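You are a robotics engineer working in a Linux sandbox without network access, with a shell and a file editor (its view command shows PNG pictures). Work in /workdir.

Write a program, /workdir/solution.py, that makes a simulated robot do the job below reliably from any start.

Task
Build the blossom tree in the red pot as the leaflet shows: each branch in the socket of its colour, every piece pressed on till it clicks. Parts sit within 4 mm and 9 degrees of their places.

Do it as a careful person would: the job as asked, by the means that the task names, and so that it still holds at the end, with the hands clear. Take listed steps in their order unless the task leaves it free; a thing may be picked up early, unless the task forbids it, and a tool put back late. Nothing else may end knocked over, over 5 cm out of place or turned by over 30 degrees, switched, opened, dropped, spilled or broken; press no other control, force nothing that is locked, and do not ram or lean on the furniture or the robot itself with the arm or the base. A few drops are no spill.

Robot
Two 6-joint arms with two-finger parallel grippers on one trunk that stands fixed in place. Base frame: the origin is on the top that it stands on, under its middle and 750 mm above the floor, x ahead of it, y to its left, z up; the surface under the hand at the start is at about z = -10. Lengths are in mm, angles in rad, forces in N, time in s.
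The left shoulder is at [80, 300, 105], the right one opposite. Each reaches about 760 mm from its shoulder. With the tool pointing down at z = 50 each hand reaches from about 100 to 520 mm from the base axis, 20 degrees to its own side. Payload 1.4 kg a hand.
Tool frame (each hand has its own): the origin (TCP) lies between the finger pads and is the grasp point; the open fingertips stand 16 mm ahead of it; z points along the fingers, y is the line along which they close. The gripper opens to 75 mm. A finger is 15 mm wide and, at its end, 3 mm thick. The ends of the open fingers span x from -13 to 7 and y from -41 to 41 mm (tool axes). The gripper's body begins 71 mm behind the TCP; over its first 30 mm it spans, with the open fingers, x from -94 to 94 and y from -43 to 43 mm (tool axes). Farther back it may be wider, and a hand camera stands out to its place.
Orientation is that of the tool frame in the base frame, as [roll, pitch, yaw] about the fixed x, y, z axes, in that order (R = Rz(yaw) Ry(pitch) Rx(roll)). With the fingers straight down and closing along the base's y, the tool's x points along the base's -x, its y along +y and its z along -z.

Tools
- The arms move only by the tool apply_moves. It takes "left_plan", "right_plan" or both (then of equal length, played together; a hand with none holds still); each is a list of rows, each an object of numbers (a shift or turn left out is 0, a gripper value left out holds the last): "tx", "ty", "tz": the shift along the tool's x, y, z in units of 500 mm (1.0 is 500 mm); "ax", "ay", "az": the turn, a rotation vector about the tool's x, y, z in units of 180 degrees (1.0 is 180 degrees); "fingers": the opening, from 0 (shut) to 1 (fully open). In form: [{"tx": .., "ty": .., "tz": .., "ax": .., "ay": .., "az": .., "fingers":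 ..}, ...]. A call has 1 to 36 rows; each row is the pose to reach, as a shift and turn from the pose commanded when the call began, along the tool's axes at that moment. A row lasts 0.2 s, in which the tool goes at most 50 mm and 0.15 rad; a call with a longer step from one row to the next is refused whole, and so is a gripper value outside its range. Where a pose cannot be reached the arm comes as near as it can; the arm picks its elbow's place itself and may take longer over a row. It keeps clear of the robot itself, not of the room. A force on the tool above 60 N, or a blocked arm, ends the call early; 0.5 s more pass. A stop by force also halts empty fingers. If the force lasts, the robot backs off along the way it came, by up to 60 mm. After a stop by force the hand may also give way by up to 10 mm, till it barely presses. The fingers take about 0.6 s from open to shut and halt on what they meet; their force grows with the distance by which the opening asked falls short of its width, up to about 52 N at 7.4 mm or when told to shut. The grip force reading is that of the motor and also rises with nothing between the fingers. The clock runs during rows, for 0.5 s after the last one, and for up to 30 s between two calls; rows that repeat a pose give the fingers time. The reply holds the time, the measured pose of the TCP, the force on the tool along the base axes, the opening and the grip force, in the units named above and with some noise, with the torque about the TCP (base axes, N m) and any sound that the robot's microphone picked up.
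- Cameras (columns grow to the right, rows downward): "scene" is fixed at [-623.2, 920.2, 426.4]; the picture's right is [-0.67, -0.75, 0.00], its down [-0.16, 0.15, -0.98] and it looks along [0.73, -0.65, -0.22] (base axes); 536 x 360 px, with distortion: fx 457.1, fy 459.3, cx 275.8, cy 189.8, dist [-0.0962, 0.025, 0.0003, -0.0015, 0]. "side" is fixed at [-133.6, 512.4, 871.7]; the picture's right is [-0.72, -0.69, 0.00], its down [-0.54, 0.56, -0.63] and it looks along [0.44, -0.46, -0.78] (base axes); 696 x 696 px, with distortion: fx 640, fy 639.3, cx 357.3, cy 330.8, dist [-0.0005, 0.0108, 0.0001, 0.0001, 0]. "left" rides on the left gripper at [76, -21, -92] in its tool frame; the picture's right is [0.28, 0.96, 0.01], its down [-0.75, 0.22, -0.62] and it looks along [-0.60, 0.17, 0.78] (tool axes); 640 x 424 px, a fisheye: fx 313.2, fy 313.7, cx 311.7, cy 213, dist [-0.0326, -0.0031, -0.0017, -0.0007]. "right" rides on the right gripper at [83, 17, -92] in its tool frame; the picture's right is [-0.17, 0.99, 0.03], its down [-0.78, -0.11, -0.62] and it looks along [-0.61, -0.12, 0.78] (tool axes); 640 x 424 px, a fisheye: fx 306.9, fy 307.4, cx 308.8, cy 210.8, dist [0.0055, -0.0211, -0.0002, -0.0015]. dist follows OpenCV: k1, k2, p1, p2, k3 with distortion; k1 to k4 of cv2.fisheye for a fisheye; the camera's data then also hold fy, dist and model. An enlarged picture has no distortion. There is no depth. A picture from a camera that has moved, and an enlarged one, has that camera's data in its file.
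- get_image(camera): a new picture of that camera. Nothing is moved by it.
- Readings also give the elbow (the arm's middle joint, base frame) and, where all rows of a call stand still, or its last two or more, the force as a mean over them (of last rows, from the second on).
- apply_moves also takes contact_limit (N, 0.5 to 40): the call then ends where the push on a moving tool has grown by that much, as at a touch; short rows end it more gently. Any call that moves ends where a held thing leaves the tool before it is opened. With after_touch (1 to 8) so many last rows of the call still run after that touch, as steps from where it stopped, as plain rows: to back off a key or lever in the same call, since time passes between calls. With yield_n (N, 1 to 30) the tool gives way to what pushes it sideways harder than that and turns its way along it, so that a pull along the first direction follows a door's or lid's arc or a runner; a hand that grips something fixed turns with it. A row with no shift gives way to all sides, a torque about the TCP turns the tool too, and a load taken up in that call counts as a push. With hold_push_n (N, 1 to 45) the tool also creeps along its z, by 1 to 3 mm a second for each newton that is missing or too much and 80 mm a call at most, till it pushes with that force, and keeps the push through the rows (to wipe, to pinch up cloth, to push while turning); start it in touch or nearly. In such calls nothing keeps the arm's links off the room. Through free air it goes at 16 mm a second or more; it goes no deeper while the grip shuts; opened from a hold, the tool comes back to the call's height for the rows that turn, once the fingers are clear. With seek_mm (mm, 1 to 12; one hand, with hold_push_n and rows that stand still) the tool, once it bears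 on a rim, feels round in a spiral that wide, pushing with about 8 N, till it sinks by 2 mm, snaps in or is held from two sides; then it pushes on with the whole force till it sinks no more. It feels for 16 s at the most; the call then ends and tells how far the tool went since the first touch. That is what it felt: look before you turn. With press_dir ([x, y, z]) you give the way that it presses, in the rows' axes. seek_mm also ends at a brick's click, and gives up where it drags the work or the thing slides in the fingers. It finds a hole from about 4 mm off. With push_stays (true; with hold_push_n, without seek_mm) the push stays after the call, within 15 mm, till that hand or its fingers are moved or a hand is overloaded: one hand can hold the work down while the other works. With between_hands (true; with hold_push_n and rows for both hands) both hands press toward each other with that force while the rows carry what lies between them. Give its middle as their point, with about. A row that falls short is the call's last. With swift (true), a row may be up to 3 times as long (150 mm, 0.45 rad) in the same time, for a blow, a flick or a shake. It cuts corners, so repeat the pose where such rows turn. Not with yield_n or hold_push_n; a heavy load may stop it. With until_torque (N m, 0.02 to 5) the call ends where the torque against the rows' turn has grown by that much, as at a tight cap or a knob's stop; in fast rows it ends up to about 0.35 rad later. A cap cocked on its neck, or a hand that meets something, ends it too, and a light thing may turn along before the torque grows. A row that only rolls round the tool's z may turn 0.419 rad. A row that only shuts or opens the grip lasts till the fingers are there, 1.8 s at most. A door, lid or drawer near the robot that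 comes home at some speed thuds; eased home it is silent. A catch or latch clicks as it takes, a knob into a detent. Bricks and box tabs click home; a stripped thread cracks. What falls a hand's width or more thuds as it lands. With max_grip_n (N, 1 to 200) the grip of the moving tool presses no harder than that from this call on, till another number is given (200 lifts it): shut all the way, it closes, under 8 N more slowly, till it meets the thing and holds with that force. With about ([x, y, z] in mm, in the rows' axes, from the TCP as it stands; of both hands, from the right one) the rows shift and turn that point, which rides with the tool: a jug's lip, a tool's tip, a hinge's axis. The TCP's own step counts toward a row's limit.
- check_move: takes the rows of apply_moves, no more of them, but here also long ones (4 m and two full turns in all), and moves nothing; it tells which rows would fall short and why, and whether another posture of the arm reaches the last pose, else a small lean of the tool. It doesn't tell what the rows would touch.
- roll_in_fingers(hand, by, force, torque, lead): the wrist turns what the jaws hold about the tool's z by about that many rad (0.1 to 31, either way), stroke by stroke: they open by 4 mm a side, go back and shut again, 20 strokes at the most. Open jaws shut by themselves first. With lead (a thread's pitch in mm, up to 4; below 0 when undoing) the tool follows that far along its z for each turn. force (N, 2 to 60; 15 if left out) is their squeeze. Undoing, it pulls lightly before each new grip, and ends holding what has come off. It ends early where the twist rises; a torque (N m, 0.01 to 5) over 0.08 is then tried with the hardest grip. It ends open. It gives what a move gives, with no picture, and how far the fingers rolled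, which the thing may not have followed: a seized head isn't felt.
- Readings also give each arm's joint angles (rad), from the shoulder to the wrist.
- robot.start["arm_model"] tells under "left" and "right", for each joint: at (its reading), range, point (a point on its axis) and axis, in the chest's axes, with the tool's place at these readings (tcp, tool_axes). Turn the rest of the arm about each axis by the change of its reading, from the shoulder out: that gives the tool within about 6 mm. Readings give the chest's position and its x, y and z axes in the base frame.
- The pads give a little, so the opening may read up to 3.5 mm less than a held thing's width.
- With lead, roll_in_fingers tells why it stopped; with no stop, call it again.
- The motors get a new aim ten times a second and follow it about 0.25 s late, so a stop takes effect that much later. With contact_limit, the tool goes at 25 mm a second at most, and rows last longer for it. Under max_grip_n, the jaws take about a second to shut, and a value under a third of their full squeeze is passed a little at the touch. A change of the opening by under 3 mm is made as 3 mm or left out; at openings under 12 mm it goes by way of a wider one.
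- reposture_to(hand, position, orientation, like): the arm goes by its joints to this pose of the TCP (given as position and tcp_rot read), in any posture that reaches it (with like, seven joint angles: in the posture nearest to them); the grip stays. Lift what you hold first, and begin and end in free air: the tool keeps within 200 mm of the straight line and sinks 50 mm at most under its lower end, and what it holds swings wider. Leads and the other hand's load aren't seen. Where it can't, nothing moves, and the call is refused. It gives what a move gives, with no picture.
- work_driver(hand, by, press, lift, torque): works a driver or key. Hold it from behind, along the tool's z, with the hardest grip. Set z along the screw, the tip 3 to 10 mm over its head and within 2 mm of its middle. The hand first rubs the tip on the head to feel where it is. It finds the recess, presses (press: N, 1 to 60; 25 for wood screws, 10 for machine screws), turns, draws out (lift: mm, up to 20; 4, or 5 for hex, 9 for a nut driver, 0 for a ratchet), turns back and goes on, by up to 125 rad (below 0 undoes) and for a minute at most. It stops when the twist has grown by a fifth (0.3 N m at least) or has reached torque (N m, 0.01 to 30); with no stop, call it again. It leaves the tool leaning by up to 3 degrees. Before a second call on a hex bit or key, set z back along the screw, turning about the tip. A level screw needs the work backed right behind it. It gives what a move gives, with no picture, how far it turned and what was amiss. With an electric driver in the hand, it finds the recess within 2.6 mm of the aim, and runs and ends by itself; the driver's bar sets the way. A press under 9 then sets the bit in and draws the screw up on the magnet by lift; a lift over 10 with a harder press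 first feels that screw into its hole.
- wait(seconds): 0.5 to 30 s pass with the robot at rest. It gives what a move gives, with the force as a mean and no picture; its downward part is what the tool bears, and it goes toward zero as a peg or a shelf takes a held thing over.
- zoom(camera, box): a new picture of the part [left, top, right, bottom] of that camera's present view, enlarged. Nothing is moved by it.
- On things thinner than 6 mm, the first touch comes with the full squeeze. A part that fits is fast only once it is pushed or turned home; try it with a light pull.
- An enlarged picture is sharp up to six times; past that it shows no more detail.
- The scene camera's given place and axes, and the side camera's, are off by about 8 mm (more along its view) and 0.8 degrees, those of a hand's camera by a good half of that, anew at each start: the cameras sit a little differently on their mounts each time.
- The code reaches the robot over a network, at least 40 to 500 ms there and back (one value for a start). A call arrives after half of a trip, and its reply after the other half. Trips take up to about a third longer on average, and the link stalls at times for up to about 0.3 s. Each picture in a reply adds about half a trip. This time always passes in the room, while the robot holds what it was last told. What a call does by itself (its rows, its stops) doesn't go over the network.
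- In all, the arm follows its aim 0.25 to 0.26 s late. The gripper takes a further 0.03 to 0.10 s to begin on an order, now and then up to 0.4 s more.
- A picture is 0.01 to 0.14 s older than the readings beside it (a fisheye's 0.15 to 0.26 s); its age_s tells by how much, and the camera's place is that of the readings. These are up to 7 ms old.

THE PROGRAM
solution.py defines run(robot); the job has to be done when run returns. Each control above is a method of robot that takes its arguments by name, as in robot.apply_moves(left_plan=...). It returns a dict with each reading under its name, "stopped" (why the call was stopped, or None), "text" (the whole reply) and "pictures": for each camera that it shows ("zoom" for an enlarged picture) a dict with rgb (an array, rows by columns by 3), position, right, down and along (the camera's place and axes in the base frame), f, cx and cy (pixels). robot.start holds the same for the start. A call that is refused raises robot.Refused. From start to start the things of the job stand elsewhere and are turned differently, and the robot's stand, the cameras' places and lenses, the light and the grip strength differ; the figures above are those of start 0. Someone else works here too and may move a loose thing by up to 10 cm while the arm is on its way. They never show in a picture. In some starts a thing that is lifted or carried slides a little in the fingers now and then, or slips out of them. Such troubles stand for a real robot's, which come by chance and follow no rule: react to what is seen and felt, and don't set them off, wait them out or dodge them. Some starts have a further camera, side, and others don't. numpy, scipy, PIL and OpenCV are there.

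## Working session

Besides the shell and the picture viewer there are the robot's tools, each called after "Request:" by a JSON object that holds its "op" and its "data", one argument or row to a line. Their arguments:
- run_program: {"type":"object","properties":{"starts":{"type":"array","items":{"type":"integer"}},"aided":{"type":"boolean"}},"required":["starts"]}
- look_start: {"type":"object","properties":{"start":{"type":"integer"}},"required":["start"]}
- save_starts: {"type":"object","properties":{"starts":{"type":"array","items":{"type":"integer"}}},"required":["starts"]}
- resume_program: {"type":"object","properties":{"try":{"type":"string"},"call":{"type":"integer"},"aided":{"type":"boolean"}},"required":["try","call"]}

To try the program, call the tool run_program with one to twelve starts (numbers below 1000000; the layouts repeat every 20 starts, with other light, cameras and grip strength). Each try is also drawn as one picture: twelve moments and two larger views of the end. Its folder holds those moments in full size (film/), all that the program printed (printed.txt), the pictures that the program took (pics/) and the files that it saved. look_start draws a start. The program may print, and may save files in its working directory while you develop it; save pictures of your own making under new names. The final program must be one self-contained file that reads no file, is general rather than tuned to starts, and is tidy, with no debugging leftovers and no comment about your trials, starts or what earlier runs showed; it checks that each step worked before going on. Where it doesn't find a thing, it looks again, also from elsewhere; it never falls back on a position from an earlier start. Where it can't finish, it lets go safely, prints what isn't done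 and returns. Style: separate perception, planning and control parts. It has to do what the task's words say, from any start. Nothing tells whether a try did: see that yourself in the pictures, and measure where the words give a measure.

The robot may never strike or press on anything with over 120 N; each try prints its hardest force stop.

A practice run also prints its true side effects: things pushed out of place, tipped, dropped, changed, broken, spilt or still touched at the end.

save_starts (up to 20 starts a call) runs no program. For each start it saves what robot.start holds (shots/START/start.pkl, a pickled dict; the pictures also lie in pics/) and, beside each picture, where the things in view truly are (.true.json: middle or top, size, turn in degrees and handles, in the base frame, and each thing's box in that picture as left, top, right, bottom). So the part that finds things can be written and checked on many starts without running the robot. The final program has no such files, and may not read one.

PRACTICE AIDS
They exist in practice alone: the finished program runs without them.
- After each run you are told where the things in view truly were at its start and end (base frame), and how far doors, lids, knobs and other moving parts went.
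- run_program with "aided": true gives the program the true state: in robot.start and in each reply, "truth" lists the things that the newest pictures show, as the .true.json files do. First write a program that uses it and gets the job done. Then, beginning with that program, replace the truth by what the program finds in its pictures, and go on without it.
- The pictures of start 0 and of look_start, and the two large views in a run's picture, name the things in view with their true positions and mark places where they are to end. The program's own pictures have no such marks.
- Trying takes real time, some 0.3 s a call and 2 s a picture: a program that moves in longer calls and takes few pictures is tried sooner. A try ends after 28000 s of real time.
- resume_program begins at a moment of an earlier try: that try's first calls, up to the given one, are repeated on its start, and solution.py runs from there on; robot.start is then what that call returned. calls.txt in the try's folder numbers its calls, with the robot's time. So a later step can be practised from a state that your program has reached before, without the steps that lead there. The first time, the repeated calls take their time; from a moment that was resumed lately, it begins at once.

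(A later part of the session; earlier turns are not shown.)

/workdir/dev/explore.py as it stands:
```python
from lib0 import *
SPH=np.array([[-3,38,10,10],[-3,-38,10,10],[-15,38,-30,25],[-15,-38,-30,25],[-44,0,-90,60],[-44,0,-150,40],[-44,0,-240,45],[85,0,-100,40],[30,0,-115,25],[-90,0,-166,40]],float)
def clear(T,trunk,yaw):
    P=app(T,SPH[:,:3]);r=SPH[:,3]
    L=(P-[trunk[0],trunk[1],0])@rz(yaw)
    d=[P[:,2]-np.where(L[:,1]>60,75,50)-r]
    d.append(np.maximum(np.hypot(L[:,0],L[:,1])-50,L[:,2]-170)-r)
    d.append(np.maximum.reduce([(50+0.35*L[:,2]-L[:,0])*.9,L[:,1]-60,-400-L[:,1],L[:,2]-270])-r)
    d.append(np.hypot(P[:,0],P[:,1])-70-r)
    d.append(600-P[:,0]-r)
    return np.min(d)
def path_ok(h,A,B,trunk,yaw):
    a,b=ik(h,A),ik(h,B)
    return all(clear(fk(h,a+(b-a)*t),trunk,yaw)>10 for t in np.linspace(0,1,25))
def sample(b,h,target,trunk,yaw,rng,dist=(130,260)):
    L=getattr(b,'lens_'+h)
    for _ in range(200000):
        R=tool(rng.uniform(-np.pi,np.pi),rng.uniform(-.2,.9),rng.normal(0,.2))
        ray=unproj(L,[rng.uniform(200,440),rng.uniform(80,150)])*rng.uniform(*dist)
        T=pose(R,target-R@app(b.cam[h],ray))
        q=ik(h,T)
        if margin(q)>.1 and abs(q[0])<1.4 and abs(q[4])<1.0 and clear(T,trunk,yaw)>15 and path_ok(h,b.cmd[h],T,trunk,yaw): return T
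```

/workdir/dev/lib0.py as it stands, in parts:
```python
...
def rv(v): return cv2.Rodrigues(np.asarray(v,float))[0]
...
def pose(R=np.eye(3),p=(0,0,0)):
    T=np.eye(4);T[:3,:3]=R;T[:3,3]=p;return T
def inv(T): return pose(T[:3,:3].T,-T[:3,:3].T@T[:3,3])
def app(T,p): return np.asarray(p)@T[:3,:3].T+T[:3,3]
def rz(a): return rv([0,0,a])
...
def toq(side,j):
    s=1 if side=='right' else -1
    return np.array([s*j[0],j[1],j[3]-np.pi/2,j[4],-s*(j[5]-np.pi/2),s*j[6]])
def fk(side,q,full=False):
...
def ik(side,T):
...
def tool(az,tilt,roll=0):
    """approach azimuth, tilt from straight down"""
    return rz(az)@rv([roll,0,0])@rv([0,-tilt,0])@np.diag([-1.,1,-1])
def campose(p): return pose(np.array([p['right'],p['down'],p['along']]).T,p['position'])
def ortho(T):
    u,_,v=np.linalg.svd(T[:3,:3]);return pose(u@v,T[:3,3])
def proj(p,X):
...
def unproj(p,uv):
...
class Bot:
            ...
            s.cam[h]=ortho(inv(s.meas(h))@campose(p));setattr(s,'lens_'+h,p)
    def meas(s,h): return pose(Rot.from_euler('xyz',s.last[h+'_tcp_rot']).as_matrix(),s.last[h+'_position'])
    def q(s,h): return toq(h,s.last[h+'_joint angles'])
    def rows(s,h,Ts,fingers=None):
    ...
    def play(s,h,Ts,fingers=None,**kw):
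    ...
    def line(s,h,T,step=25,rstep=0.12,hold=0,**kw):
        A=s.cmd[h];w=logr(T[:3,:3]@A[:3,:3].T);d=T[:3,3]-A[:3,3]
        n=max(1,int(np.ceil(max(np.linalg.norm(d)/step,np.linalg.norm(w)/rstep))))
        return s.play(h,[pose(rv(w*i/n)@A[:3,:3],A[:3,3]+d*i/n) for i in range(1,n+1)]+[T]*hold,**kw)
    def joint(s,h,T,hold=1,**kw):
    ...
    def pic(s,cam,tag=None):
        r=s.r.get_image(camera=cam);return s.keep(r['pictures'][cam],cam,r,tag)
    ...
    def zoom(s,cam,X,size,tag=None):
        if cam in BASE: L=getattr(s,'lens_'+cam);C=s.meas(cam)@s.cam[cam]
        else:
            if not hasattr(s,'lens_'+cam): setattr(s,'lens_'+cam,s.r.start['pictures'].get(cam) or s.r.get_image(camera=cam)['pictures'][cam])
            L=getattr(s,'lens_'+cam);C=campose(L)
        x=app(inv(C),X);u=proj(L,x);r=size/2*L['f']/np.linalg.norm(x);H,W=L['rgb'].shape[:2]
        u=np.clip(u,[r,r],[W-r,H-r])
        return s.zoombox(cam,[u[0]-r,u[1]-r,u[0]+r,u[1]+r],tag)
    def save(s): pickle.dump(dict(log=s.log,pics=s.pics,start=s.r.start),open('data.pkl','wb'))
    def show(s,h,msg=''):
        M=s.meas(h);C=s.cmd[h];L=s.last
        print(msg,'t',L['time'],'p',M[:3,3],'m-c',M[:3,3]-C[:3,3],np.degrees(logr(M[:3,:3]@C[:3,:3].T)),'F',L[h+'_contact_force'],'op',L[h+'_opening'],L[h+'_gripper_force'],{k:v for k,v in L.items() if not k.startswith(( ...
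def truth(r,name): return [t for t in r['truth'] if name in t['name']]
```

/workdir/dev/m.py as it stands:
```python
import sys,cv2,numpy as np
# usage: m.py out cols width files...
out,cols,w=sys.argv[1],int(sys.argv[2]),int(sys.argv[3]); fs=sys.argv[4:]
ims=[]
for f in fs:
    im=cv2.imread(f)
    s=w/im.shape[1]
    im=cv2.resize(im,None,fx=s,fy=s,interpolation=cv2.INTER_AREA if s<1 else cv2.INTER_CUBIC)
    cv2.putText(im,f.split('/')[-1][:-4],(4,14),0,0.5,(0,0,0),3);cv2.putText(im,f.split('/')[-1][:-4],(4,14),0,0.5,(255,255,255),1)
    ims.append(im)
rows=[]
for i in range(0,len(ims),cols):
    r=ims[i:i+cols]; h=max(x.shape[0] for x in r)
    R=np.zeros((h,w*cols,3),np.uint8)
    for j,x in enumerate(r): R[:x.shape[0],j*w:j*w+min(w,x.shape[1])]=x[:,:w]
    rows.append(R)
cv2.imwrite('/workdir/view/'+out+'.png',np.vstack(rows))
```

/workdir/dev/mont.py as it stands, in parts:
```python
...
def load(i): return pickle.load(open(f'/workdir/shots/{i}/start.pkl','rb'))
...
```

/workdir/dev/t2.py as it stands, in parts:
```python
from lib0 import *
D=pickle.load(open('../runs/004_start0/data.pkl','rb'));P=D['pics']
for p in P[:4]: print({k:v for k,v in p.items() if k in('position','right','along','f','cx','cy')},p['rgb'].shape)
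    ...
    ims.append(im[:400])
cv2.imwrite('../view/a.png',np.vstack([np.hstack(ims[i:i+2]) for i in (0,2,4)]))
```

View /workdir/view/a.png

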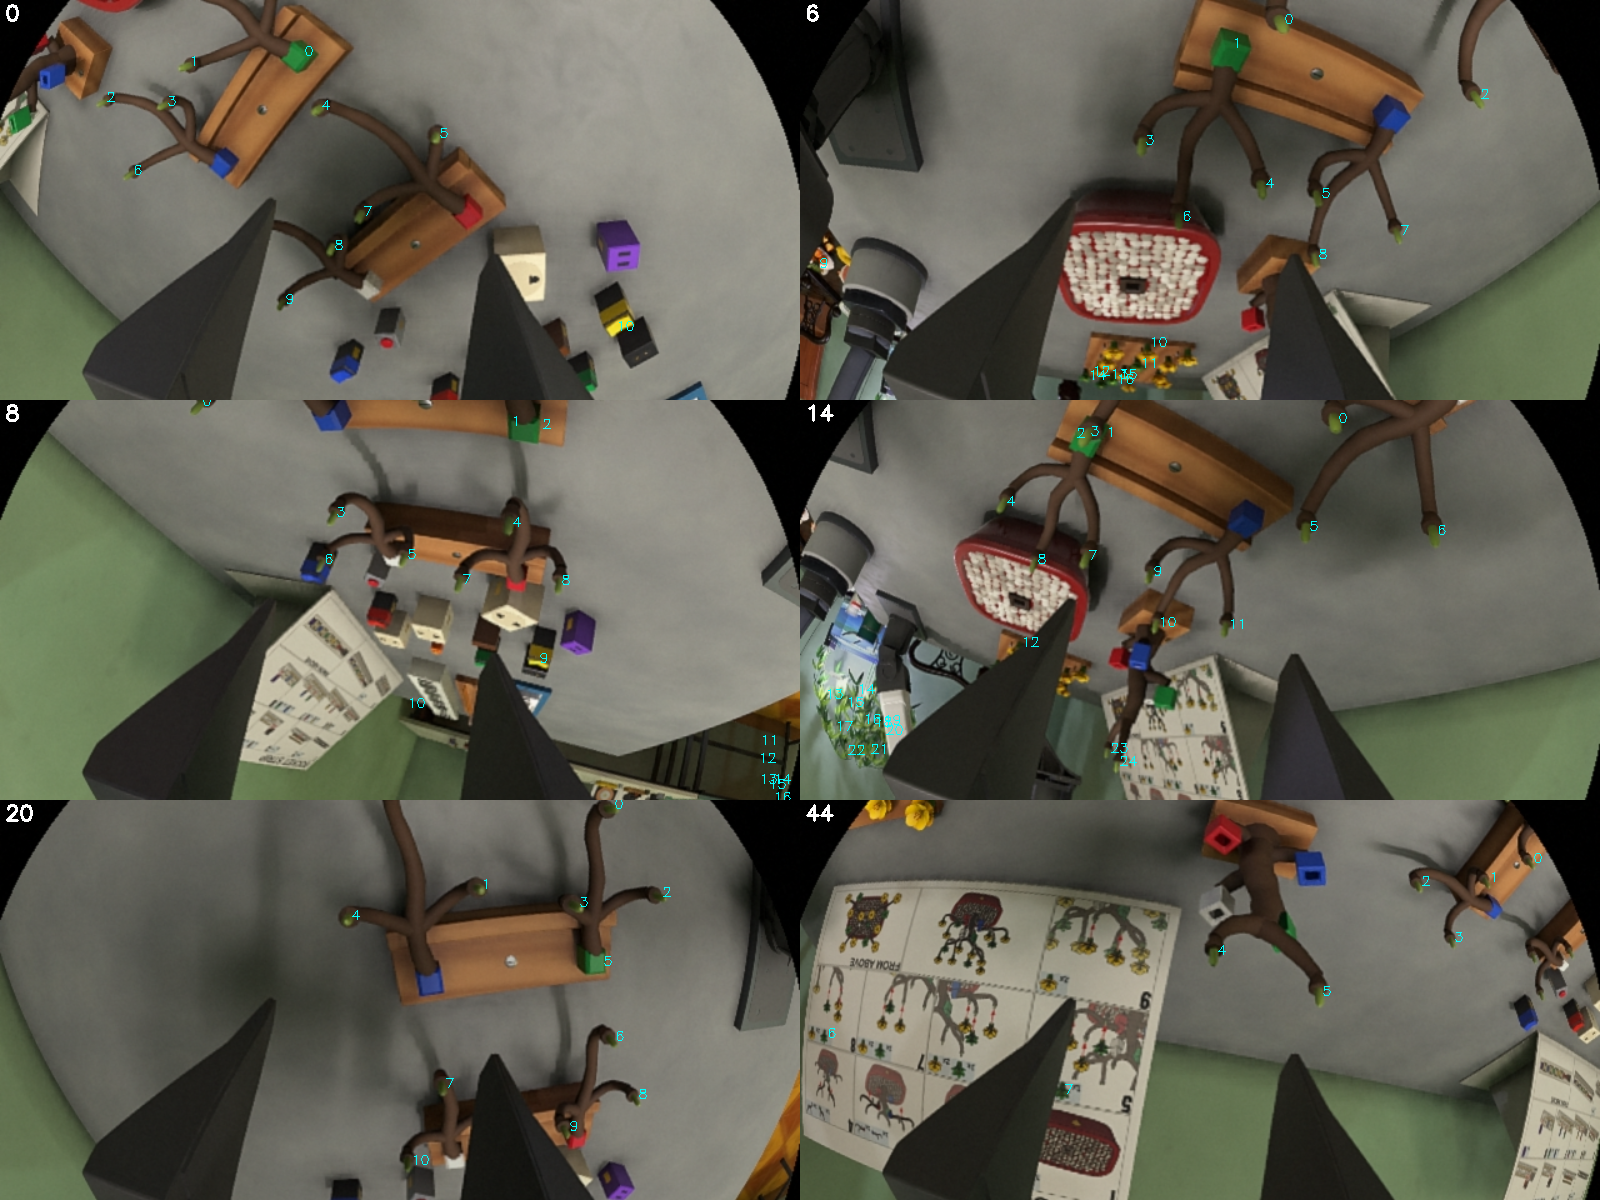

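```bash
cd /workdir/dev; cat > t3.py <<'E'
from lib0 import *
from scipy.optimize import least_squares
D=pickle.load(open('../runs/004_start0/data.pkl','rb'));P=D['pics']
def pins(p):
    im=cv2.GaussianBlur(p['rgb'].astype(np.float32),(0,0),.7)+4
    R,G,B=im[...,0],im[...,1],im[...,2]
    m=((G/B>1.7)&(G/R>.93)&(G/R<1.35)&(G>45)).astype(np.uint8)
    n,l,st,c=cv2.connectedComponentsWithStats(m)
    if 'dist' not in p: return [c[i] for i in range(1,n) if 60<st[i,4]<6000 and st[i,0]>0 and st[i,1]>0 and st[i,0]+st[i,2]<640 and st[i,1]+st[i,3]<640]
    return [c[i] for i in range(1,n) if 4<st[i,4]<400]
lab={0:dict(rM=4,rR=5,rL=7,wR=8,wL=9,bM=2,bR=3,bL=6,gL=1),6:dict(gR=3,gM=6,gL=4,bR=5,bM=8,bL=7,rM=0,wM=2),8:dict(wM=3,wL=6,wR=5,rM=4,rL=7,rR=8),
14:dict(gR=4,gM=8,gL=7,bR=9,bM=10,bL=11,wM=5,wL=6,wR=0,tR=23,tL=24),20:dict(bL=4,bR=1,gM=0,gR=2,gL=3,rM=6,rR=8,rL=9,wM=7,wL=10),44:dict(tR=4,tL=5,bM=2,bR=1,bL=3)}
names=sorted({n for l in lab.values() for n in l})
V=[k for k,p in enumerate(P) if p['cam']=='left']
det={k:np.array(pins(P[k])) for k in V}
obs=[(k,names.index(n),det[k][i]) for k,l in lab.items() for n,i in l.items()]
def tri(os):
    A=np.zeros((3,3));b=np.zeros(3)
    for C,d in os:
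        d=C[:3,:3]@d;M=np.eye(3)-np.outer(d,d);A+=M;b+=M@C[:3,3]
    return np.linalg.solve(A,b)
X=np.array([tri([(campose(P[k]),unproj(P[k],u)) for k,j,u in obs if j==i]) for i in range(len(names))])
h='left'
MASS=[(1,1.4,[20,0,132]),(2,1.0,[140,0,315]),(3,.45,[320,0,350]),(4,.4,[370,0,324]),(5,.7,[420,0,315])]
def gtorque(h,q):
    T,J,ps,ax,Ts=fk(h,q,True);t=np.zeros(6)
    for l,m,c in MASS:
        c=app(Ts[l],c)
        for j in range(l+1): t[j]+=np.cross(c-ps[j],[0,0,-9.81e-3*m])@ax[j]
    return t
for k in V:
    p=P[k];r=p['read'];M=pose(Rot.from_euler('xyz',r[h+'_tcp_rot']).as_matrix(),r[h+'_position'])
    p['mount']=ortho(inv(M)@campose(p))
mount=ortho(np.mean([P[k]['mount'] for k in V],0));print('mount sd',np.std([P[k]['mount'] for k in V],0)[:3]*[1000,1000,1000,1])
for k in V:
    p=P[k];p['q']=ik(h,ortho(campose(p))@inv(mount));p['tau']=gtorque(h,p['q'])
print('q vs read',np.std([P[k]['q']-toq(h,P[k]['read'][h+'_joint angles']) for k in V],0)*1000)
def cam(p,x):
    dq=x[:6]+x[12:18]*p['tau']+x[18:24]*np.tanh(p['tau']/.05)
    return fk(h,p['q']+np.radians(dq))@mount@pose(rv(np.radians(x[6:9])),x[9:12])
def solve(obs,x,X,sig):
    ks=sorted({o[0] for o in obs});G={k:(np.array([o[1] for o in obs if o[0]==k]),np.array([o[2] for o in obs if o[0]==k])) for k in ks}
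    def f(v):
        x=v[:24];X=v[24:].reshape(-1,3)
        return np.concatenate([((proj(P[k],app(inv(cam(P[k],x)),X[G[k][0]]))-G[k][1])*313/P[k]['f']).ravel() for k in ks]+[x/sig])
    s=least_squares(f,np.r_[x,X.ravel()],loss='soft_l1',f_scale=1.)
    r=s.fun[:-24];print('n',len(obs),'med',np.median(abs(r)),'rms',r.std());return s.x[:24],s.x[24:].reshape(-1,3)
x=np.zeros(24)
sig=np.r_[[3]*6,[1]*3,[4]*3,[.5]*6,[.5]*6]
x,X=solve(obs,x,X,sig)
for gate in (14,8,5):
    obs=[]
    for k in V:
        if not len(det[k]): continue
        Y=app(inv(cam(P[k],x)),X);u=proj(P[k],Y)
        for j in range(len(X)):
            d=np.linalg.norm(det[k]-u[j],axis=1)*313/P[k]['f']
            if d.min()<gate and Y[j,2]>0: obs.append((k,j,det[k][d.argmin()]))
    x,X=solve(obs,x,X,sig)
print(x.reshape(4,6))
for n,v in zip(names,X):print(n,v)
for s2 in (np.r_[[3]*6,[1]*3,[4]*3,[.5]*6,[.001]*6],np.r_[[3]*6,[1]*3,[4]*3,[.001]*6,[.001]*6],np.r_[[.001]*6,[5]*3,[8]*3,[.001]*6,[.001]*6]):
    y,_=solve(obs,x*0,X,s2);print(y.reshape(4,6))
pickle.dump(dict(x=x,X=X,names=names,obs=obs,cams={k:cam(P[k],x) for k in V}),open('ba0.pkl','wb'))
E
time python3 t3.py
```

```text
mount sd [[0.52 0.39 0.51 0.13]
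 [0.15 0.59 0.66 0.16]
 [0.74 0.46 0.37 0.18]]
q vs read [0.98 0.78 0.85 0.68 1.05 0.74]
n 49 med 0.13196917259597404 rms 0.24917170231943492
n 364 med 0.5512742313444944 rms 1.0431577571411086
n 363 med 0.5476706367457088 rms 0.9375163982245523
n 360 med 0.5313391053923292 rms 0.8528780843731898
[[ 0.   -0.09  0.08  2.85  0.84  5.86]
 [ 0.41  0.03  0.22  0.62  4.59  3.72]
 [ 0.    0.08  0.13  0.28  0.48  0.  ]
 [-0.   -0.    0.    0.15  0.06  0.06]]
bL [383.89 295.99  55.12]
bM [359.62 245.73  49.2 ]
bR [329.66 292.59  44.42]
gL [291.07 300.06  57.1 ]
gM [266.67 256.17  51.12]
gR [236.96 296.87  46.33]
rL [287.41 424.75  56.66]
rM [263.32 371.94  50.62]
rR [233.31 421.45  45.37]
tL [388.12 172.84 144.53]
tR [393.24 124.81 132.79]
wL [379.88 434.44  54.3 ]
wM [355.37 387.75  48.38]
wR [325.55 431.28  43.64]
n 360 med 0.6204024008509723 rms 0.9143042863135464
[[ 0.   -0.05  0.15  3.06  0.81  5.87]
 [ 0.42  0.05  0.22  0.72  4.64  3.76]
 [ 0.    0.08  0.09  0.39  0.67  0.07]
 [-0.   -0.    0.    0.    0.    0.  ]]
n 360 med 0.7163373750785365 rms 1.0432165879116084
[[ 0.    0.5   0.52  3.16  0.81  5.85]
 [ 0.42  0.05  0.21  0.81  5.89  2.08]
 [ 0.    0.    0.    0.   -0.    0.  ]
 [ 0.    0.    0.    0.   -0.    0.  ]]
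n 360 med 1.3662954003743941 rms 2.2785183609493695
[[-0.    0.    0.    0.    0.    0.  ]
 [ 0.47 -3.51  5.53 11.09  4.02  3.8 ]
 [ 0.    0.    0.54  0.   -0.   -0.  ]
 [ 0.    0.    0.    0.   -0.   -0.  ]]
real	1m36.120s
user	1m58.211s
sys	0m0.258s
```

```bash
cd /workdir/dev; python3 -c "import matplotlib; print(matplotlib.__version__)"; pip list 2>/dev/null | head -40; cat > t4.py <<'E'
from lib0 import *
D=pickle.load(open('../runs/004_start0/data.pkl','rb'));P=D['pics'];B=pickle.load(open('ba0.pkl','rb'))
def cls(p):
    im=cv2.GaussianBlur(p['rgb'].astype(np.float32),(0,0),.6)+2
    R,G,Bl=im[...,0],im[...,1],im[...,2]
    c=np.zeros(R.shape,np.uint8)
    c[(R<60)&(R/Bl<1.35)]=255
    c[(R/G>1.22)&(R/Bl>1.5)&(R<115)]=1
    c[(G/Bl>1.7)&(G/R>.93)&(G/R<1.35)&(G>45)]=2
    c[(R/G>2.5)]=3;c[(Bl/R>1.6)]=4;c[(G/R>1.6)]=5
    return c
def carve(o,lo,hi,ks,st=1.):
    g=np.stack(np.meshgrid(*[np.arange(a,b,st) for a,b in zip(lo,hi)],indexing='ij'),-1).astype(np.float32);W=app(o,g.reshape(-1,3))
    n=np.zeros(len(W));hit=np.zeros(len(W));col=np.zeros((len(W),3))
    for k in ks:
        p=P[k];Y=app(inv(B['cams'][k]),W);u=np.round(proj(p,Y)).astype(int);H,Wd=p['rgb'].shape[:2]
        ok=(u[:,0]>=0)&(u[:,0]<Wd)&(u[:,1]>=0)&(u[:,1]<H)&(Y[:,2]>0);i=np.nonzero(ok)[0];c=cls(p)[u[i,1],u[i,0]]
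        n[i]+=c!=255;f=(c>0)&(c<255);hit[i]+=f;col[i]+=p['rgb'][u[i,1],u[i,0]]*f[:,None]
    m=(hit>=.88*n)&(n>=5)
    return g.reshape(-1,3)[m],(col/np.maximum(hit,1)[:,None])[m]
def draw(X,C,a,b,c,lo,hi,s):
    im=np.full((int((hi[b]-lo[b])*s),int((hi[a]-lo[a])*s),3),255,np.uint8)
    for i in np.argsort(X[:,c]):
        u,v=int((X[i,a]-lo[a]-.5)*s),int((hi[b]-X[i,b]-.5)*s);im[max(v,0):v+s,max(u,0):u+s]=np.clip(C[i][::-1]*1.6,0,255)
    for t in range(-200,200,10):
        u=int((t-lo[a])*s);v=int((hi[b]-t)*s)
        cv2.line(im,(u,0),(u,2000),(200,150,150),1);cv2.line(im,(0,v),(2000,v),(200,150,150),1)
        cv2.putText(im,str(t),(u+1,10),0,.35,(0,0,0));cv2.putText(im,str(t),(0,v-1),0,.35,(0,0,0))
    cv2.putText(im,'xyz'[a]+'xyz'[b],(30,35),0,.6,(0,0,255))
    return im
def cat(ims):
    h=max(i.shape[0] for i in ims);return np.hstack([np.pad(i,((0,h-i.shape[0]),(0,8),(0,0))) for i in ims])
o=pose(rz(np.radians(2)),[400,140,0]);lo=(-40,-50,0);hi=(50,50,160)
X,C=carve(o,lo,hi,[k for k in B['cams'] if P[k]['tag'] in('trunk','pot') or k in (14,22,30,38)])
A=cat([draw(X,C,*abc,lo,hi,5) for abc in((0,2,1),(1,2,0),(0,1,2))])
o=pose(rz(np.radians(-88)),[360,330,0]);lo=(-20,-45,0);hi=(100,40,65)
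X,C=carve(o,lo,hi,[k for k in B['cams'] if P[k]['tag'] in('blue','green')])
Bb=cat([draw(X,C,*abc,lo,hi,6) for abc in((0,2,1),(0,1,2))])
w=max(A.shape[1],Bb.shape[1])
cv2.imwrite('../view/a.png',np.vstack([np.pad(i,((0,0),(0,w-i.shape[1]),(0,0))) for i in(A,Bb)]))
E
time python3 t4.py
```

```text
Traceback (most recent call last):
  File "<string>", line 1, in <module>
    import matplotlib; print(matplotlib.__version__)
    ^^^^^^^^^^^^^^^^^
ModuleNotFoundError: No module named 'matplotlib'

real	0m6.144s
user	0m9.135s
sys	0m0.686s
```

View /workdir/view/a.png

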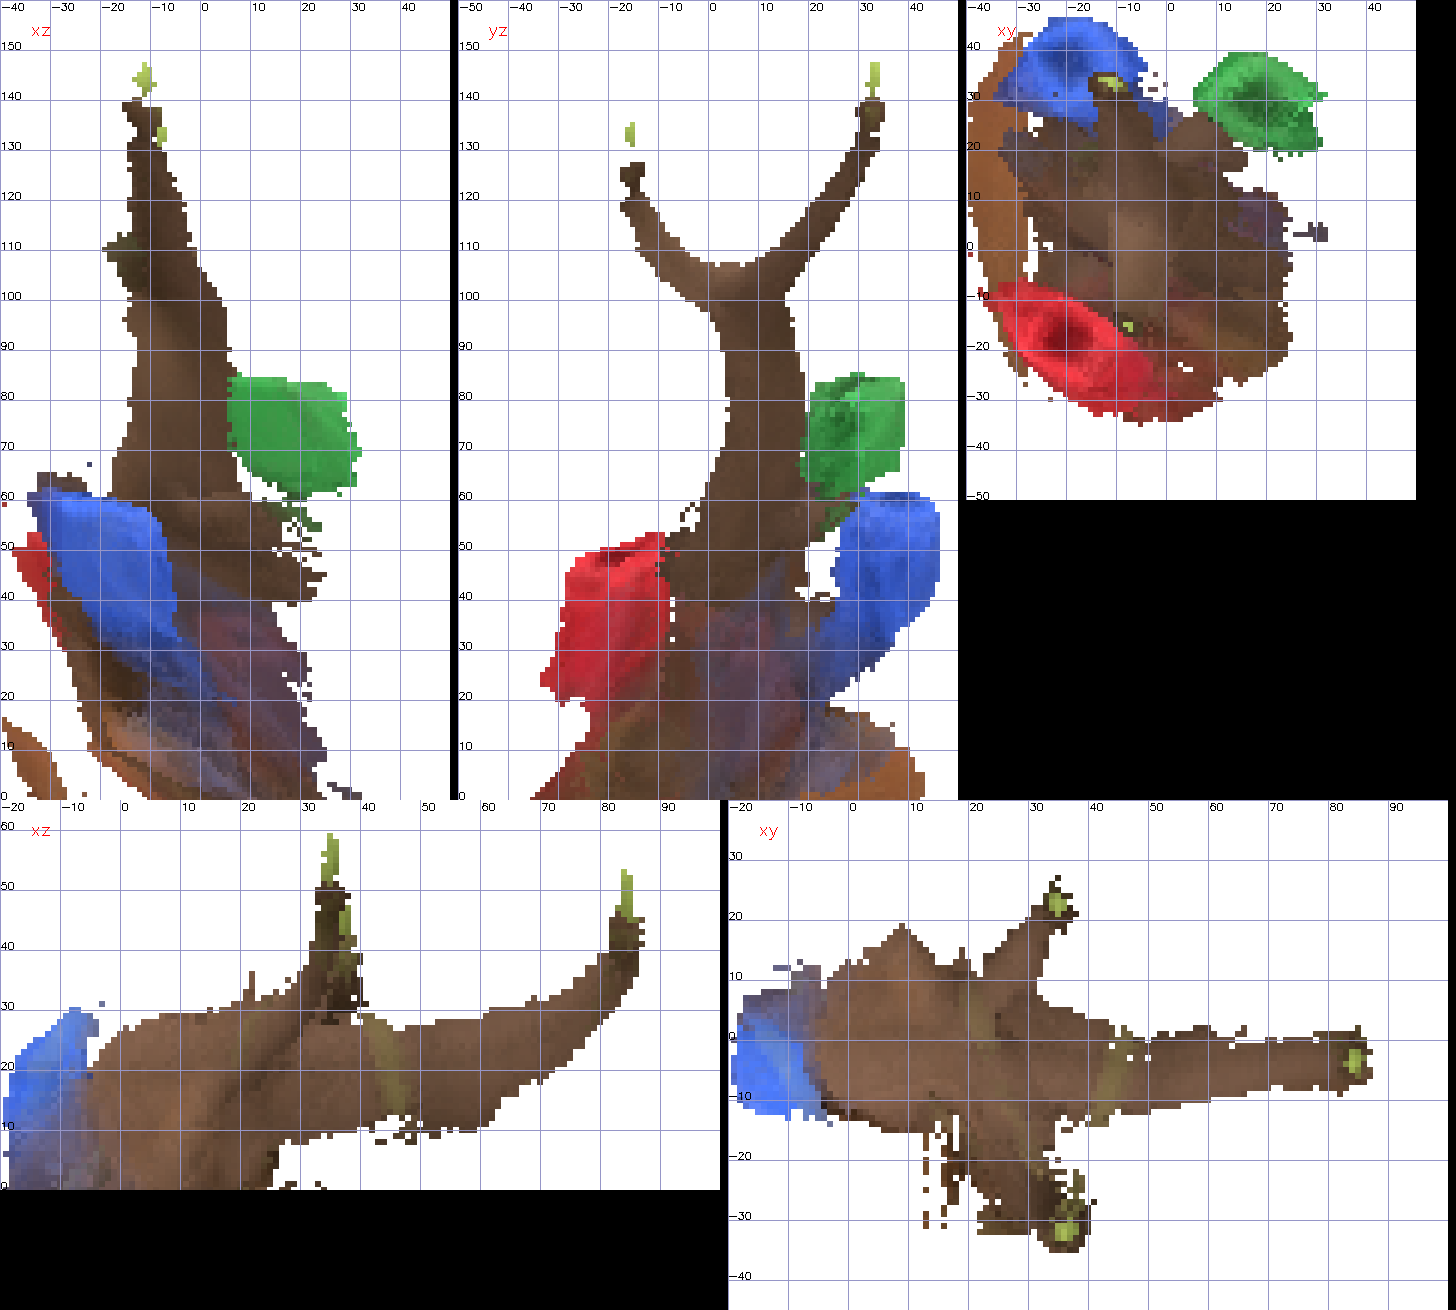

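```bash
cd /workdir; cat > solution.py <<'E'
import sys; sys.path.insert(0,'/workdir/dev')
from explore import *
def run(robot):
    b=Bot(robot);d=np.radians
    try:
        T=pose(tool(d(62+5),d(20),d(14)),[330,400,160]);b.joint('left',T,hold=2);b.show('left')
        b.zoom('scene',app(T,[-10,0,-130]),330,'y');b.zoom('scene',app(T,[-20,0,-35]),150,'y')
        T=pose(tool(d(-28+5),d(-5),0),[300,380,105]);b.joint('left',T,hold=2);b.show('left')
        b.zoom('scene',app(T,[-10,0,-130]),330,'x')
        T=pose(tool(d(20),d(70),0),[430,520,250]);b.joint('left',T,hold=2);b.show('left')
        b.zoom('side',app(T,[-10,0,-100]),280,'x')
        for f in (1,.4,.16,0):
            b.play('left',[T]*3,fingers=f);b.show('left')
            b.pic('left',f);b.zoom('left',app(T,[0,0,5]),100 if f==1 else 55,f)
        b.zoom('side',app(T,[-10,0,-50]),180,'x')
        T=pose(tool(d(-10),d(60),0),[300,-400,110]);print(ik('right',T))
        bl=truth(robot.start,'yellow')[0]['centre'];b.zoom('scene',np.array(bl),90,'bl')
    finally: b.save()
E
```

```text
(no output)
```

Request:
{"op": "run_program", "data": {
  "starts": [0],
  "aided": true
}}

```text
start 0: the program ran to its end; ended at 22 s after 21 calls; force stops 0; side effects: none; picture: runs/005_start0/film.png
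truly, at the start (base frame, mm): tree trunk middle [414.0, 143.0, 73.0], turned -88.0 degrees; red banded branch middle [276.0, 419.0, 30.0], turned -60.0 degrees; blue banded branch middle [373.0, 289.0, 30.0], turned 67.0 degrees; white banded branch middle [369.0, 429.0, 30.0], turned -136.0 degrees; green banded branch middle [280.0, 294.0, 30.0], turned 140.0 degrees; yellow blossom middle [305.0, -120.0, 11.0], turned -82.0 degrees; yellow blossom middle [405.0, -253.0, 11.0], turned -94.0 degrees; yellow blossom middle [298.0, -240.0, 11.0], turned -99.0 degrees; yellow blossom middle [371.0, -357.0, 11.0], turned -71.0 degrees; green leaf sprig middle [280.0, -304.0, 11.0], turned -97.0 degrees; yellow blossom middle [414.0, -118.0, 11.0], turned -102.0 degrees; yellow blossom middle [305.0, -185.0, 11.0], turned -88.0 degrees; green leaf sprig middle [330.0, -307.0, 11.0], turned -79.0 degrees; yellow blossom middle [342.0, -247.0, 11.0], turned -94.0 degrees; yellow blossom middle [426.0, -294.0, 11.0], turned -78.0 degrees; green leaf sprig middle [352.0, -183.0, 11.0], turned -91.0 degrees
truly, at the end (base frame, mm): tree trunk middle [414.0, 143.0, 73.0], turned -88.0 degrees; red banded branch middle [276.0, 419.0, 30.0], turned -60.0 degrees; blue banded branch middle [373.0, 289.0, 30.0], turned 67.0 degrees; white banded branch middle [369.0, 429.0, 30.0], turned -136.0 degrees; green banded branch middle [280.0, 294.0, 30.0], turned 140.0 degrees; yellow blossom middle [305.0, -120.0, 11.0], turned -82.0 degrees; yellow blossom middle [405.0, -253.0, 11.0], turned -94.0 degrees; yellow blossom middle [298.0, -240.0, 11.0], turned -99.0 degrees; yellow blossom middle [371.0, -357.0, 11.0], turned -71.0 degrees; green leaf sprig middle [280.0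, -304.0, 11.0], turned -97.0 degrees; yellow blossom middle [414.0, -118.0, 11.0], turned -102.0 degrees; yellow blossom middle [305.0, -185.0, 11.0], turned -88.0 degrees; green leaf sprig middle [330.0, -307.0, 11.0], turned -79.0 degrees; yellow blossom middle [342.0, -247.0, 11.0], turned -94.0 degrees; yellow blossom middle [426.0, -294.0, 11.0], turned -78.0 degrees; green leaf sprig middle [352.0, -183.0, 11.0], turned -91.0 degrees
 t 3.1 p [332.4 399.2 159.8] m-c [ 2.4 -0.8 -0.2] [-0.29  0.11 -0.58] F [1.5, -0.1, -0.5] op 75.0 0.1 {}
 t 7.6 p [299.2 381.3 105.5] m-c [-0.8  1.3  0.5] [0.12 0.37 0.39] F [1.6, 0.9, 0.0] op 75.0 0.1 {}
 t 11.7 p [429.6 519.2 248.4] m-c [-0.4 -0.8 -1.6] [-0.1   0.49 -0.01] F [1.3, 1.0, 0.9] op 75.0 0.2 {}
 t 13.5 p [429.7 519.1 248.3] m-c [-0.3 -0.9 -1.7] [-0.14  0.48  0.  ] F [-0.2, 0.7, 0.1] op 75.0 0.1 {}
 t 16.1 p [429.6 519.1 248.8] m-c [-0.4 -0.9 -1.2] [-0.1   0.19 -0.11] F [1.8, 0.1, 1.2] op 29.6 0.1 {}
 t 18.4 p [429.6 518.5 248.4] m-c [-0.4 -1.5 -1.6] [-0.2   0.34 -0.16] F [-0.5, -0.3, -1.5] op 11.7 0.1 {}
 t 20.7 p [429.6 519.  248.9] m-c [-0.4 -1.  -1.1] [-0.1   0.31 -0.06] F [0.0, -0.1, 0.1] op 0.0 40.0 {}
[-0.58 -0.81  1.12  0.25  0.35 -0.21]
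```

```bash
cd /workdir; ls runs/005_start0/pics/*.png;  python3 dev/m.py a 3 536 $(ls runs/005_start0/pics/*_zoom.png | sed 3d)
```

```text
runs/005_start0/pics/000_left.png
runs/005_start0/pics/000_right.png
runs/005_start0/pics/000_scene.png
runs/005_start0/pics/000_side.png
runs/005_start0/pics/002_zoom.png
runs/005_start0/pics/003_zoom.png
runs/005_start0/pics/006_zoom.png
runs/005_start0/pics/008_zoom.png
runs/005_start0/pics/011_left.png
runs/005_start0/pics/012_zoom.png
runs/005_start0/pics/014_left.png
runs/005_start0/pics/015_zoom.png
runs/005_start0/pics/017_left.png
runs/005_start0/pics/019_zoom.png
runs/005_start0/pics/021_left.png
runs/005_start0/pics/022_zoom.png
runs/005_start0/pics/023_zoom.png
runs/005_start0/pics/024_zoom.png
```

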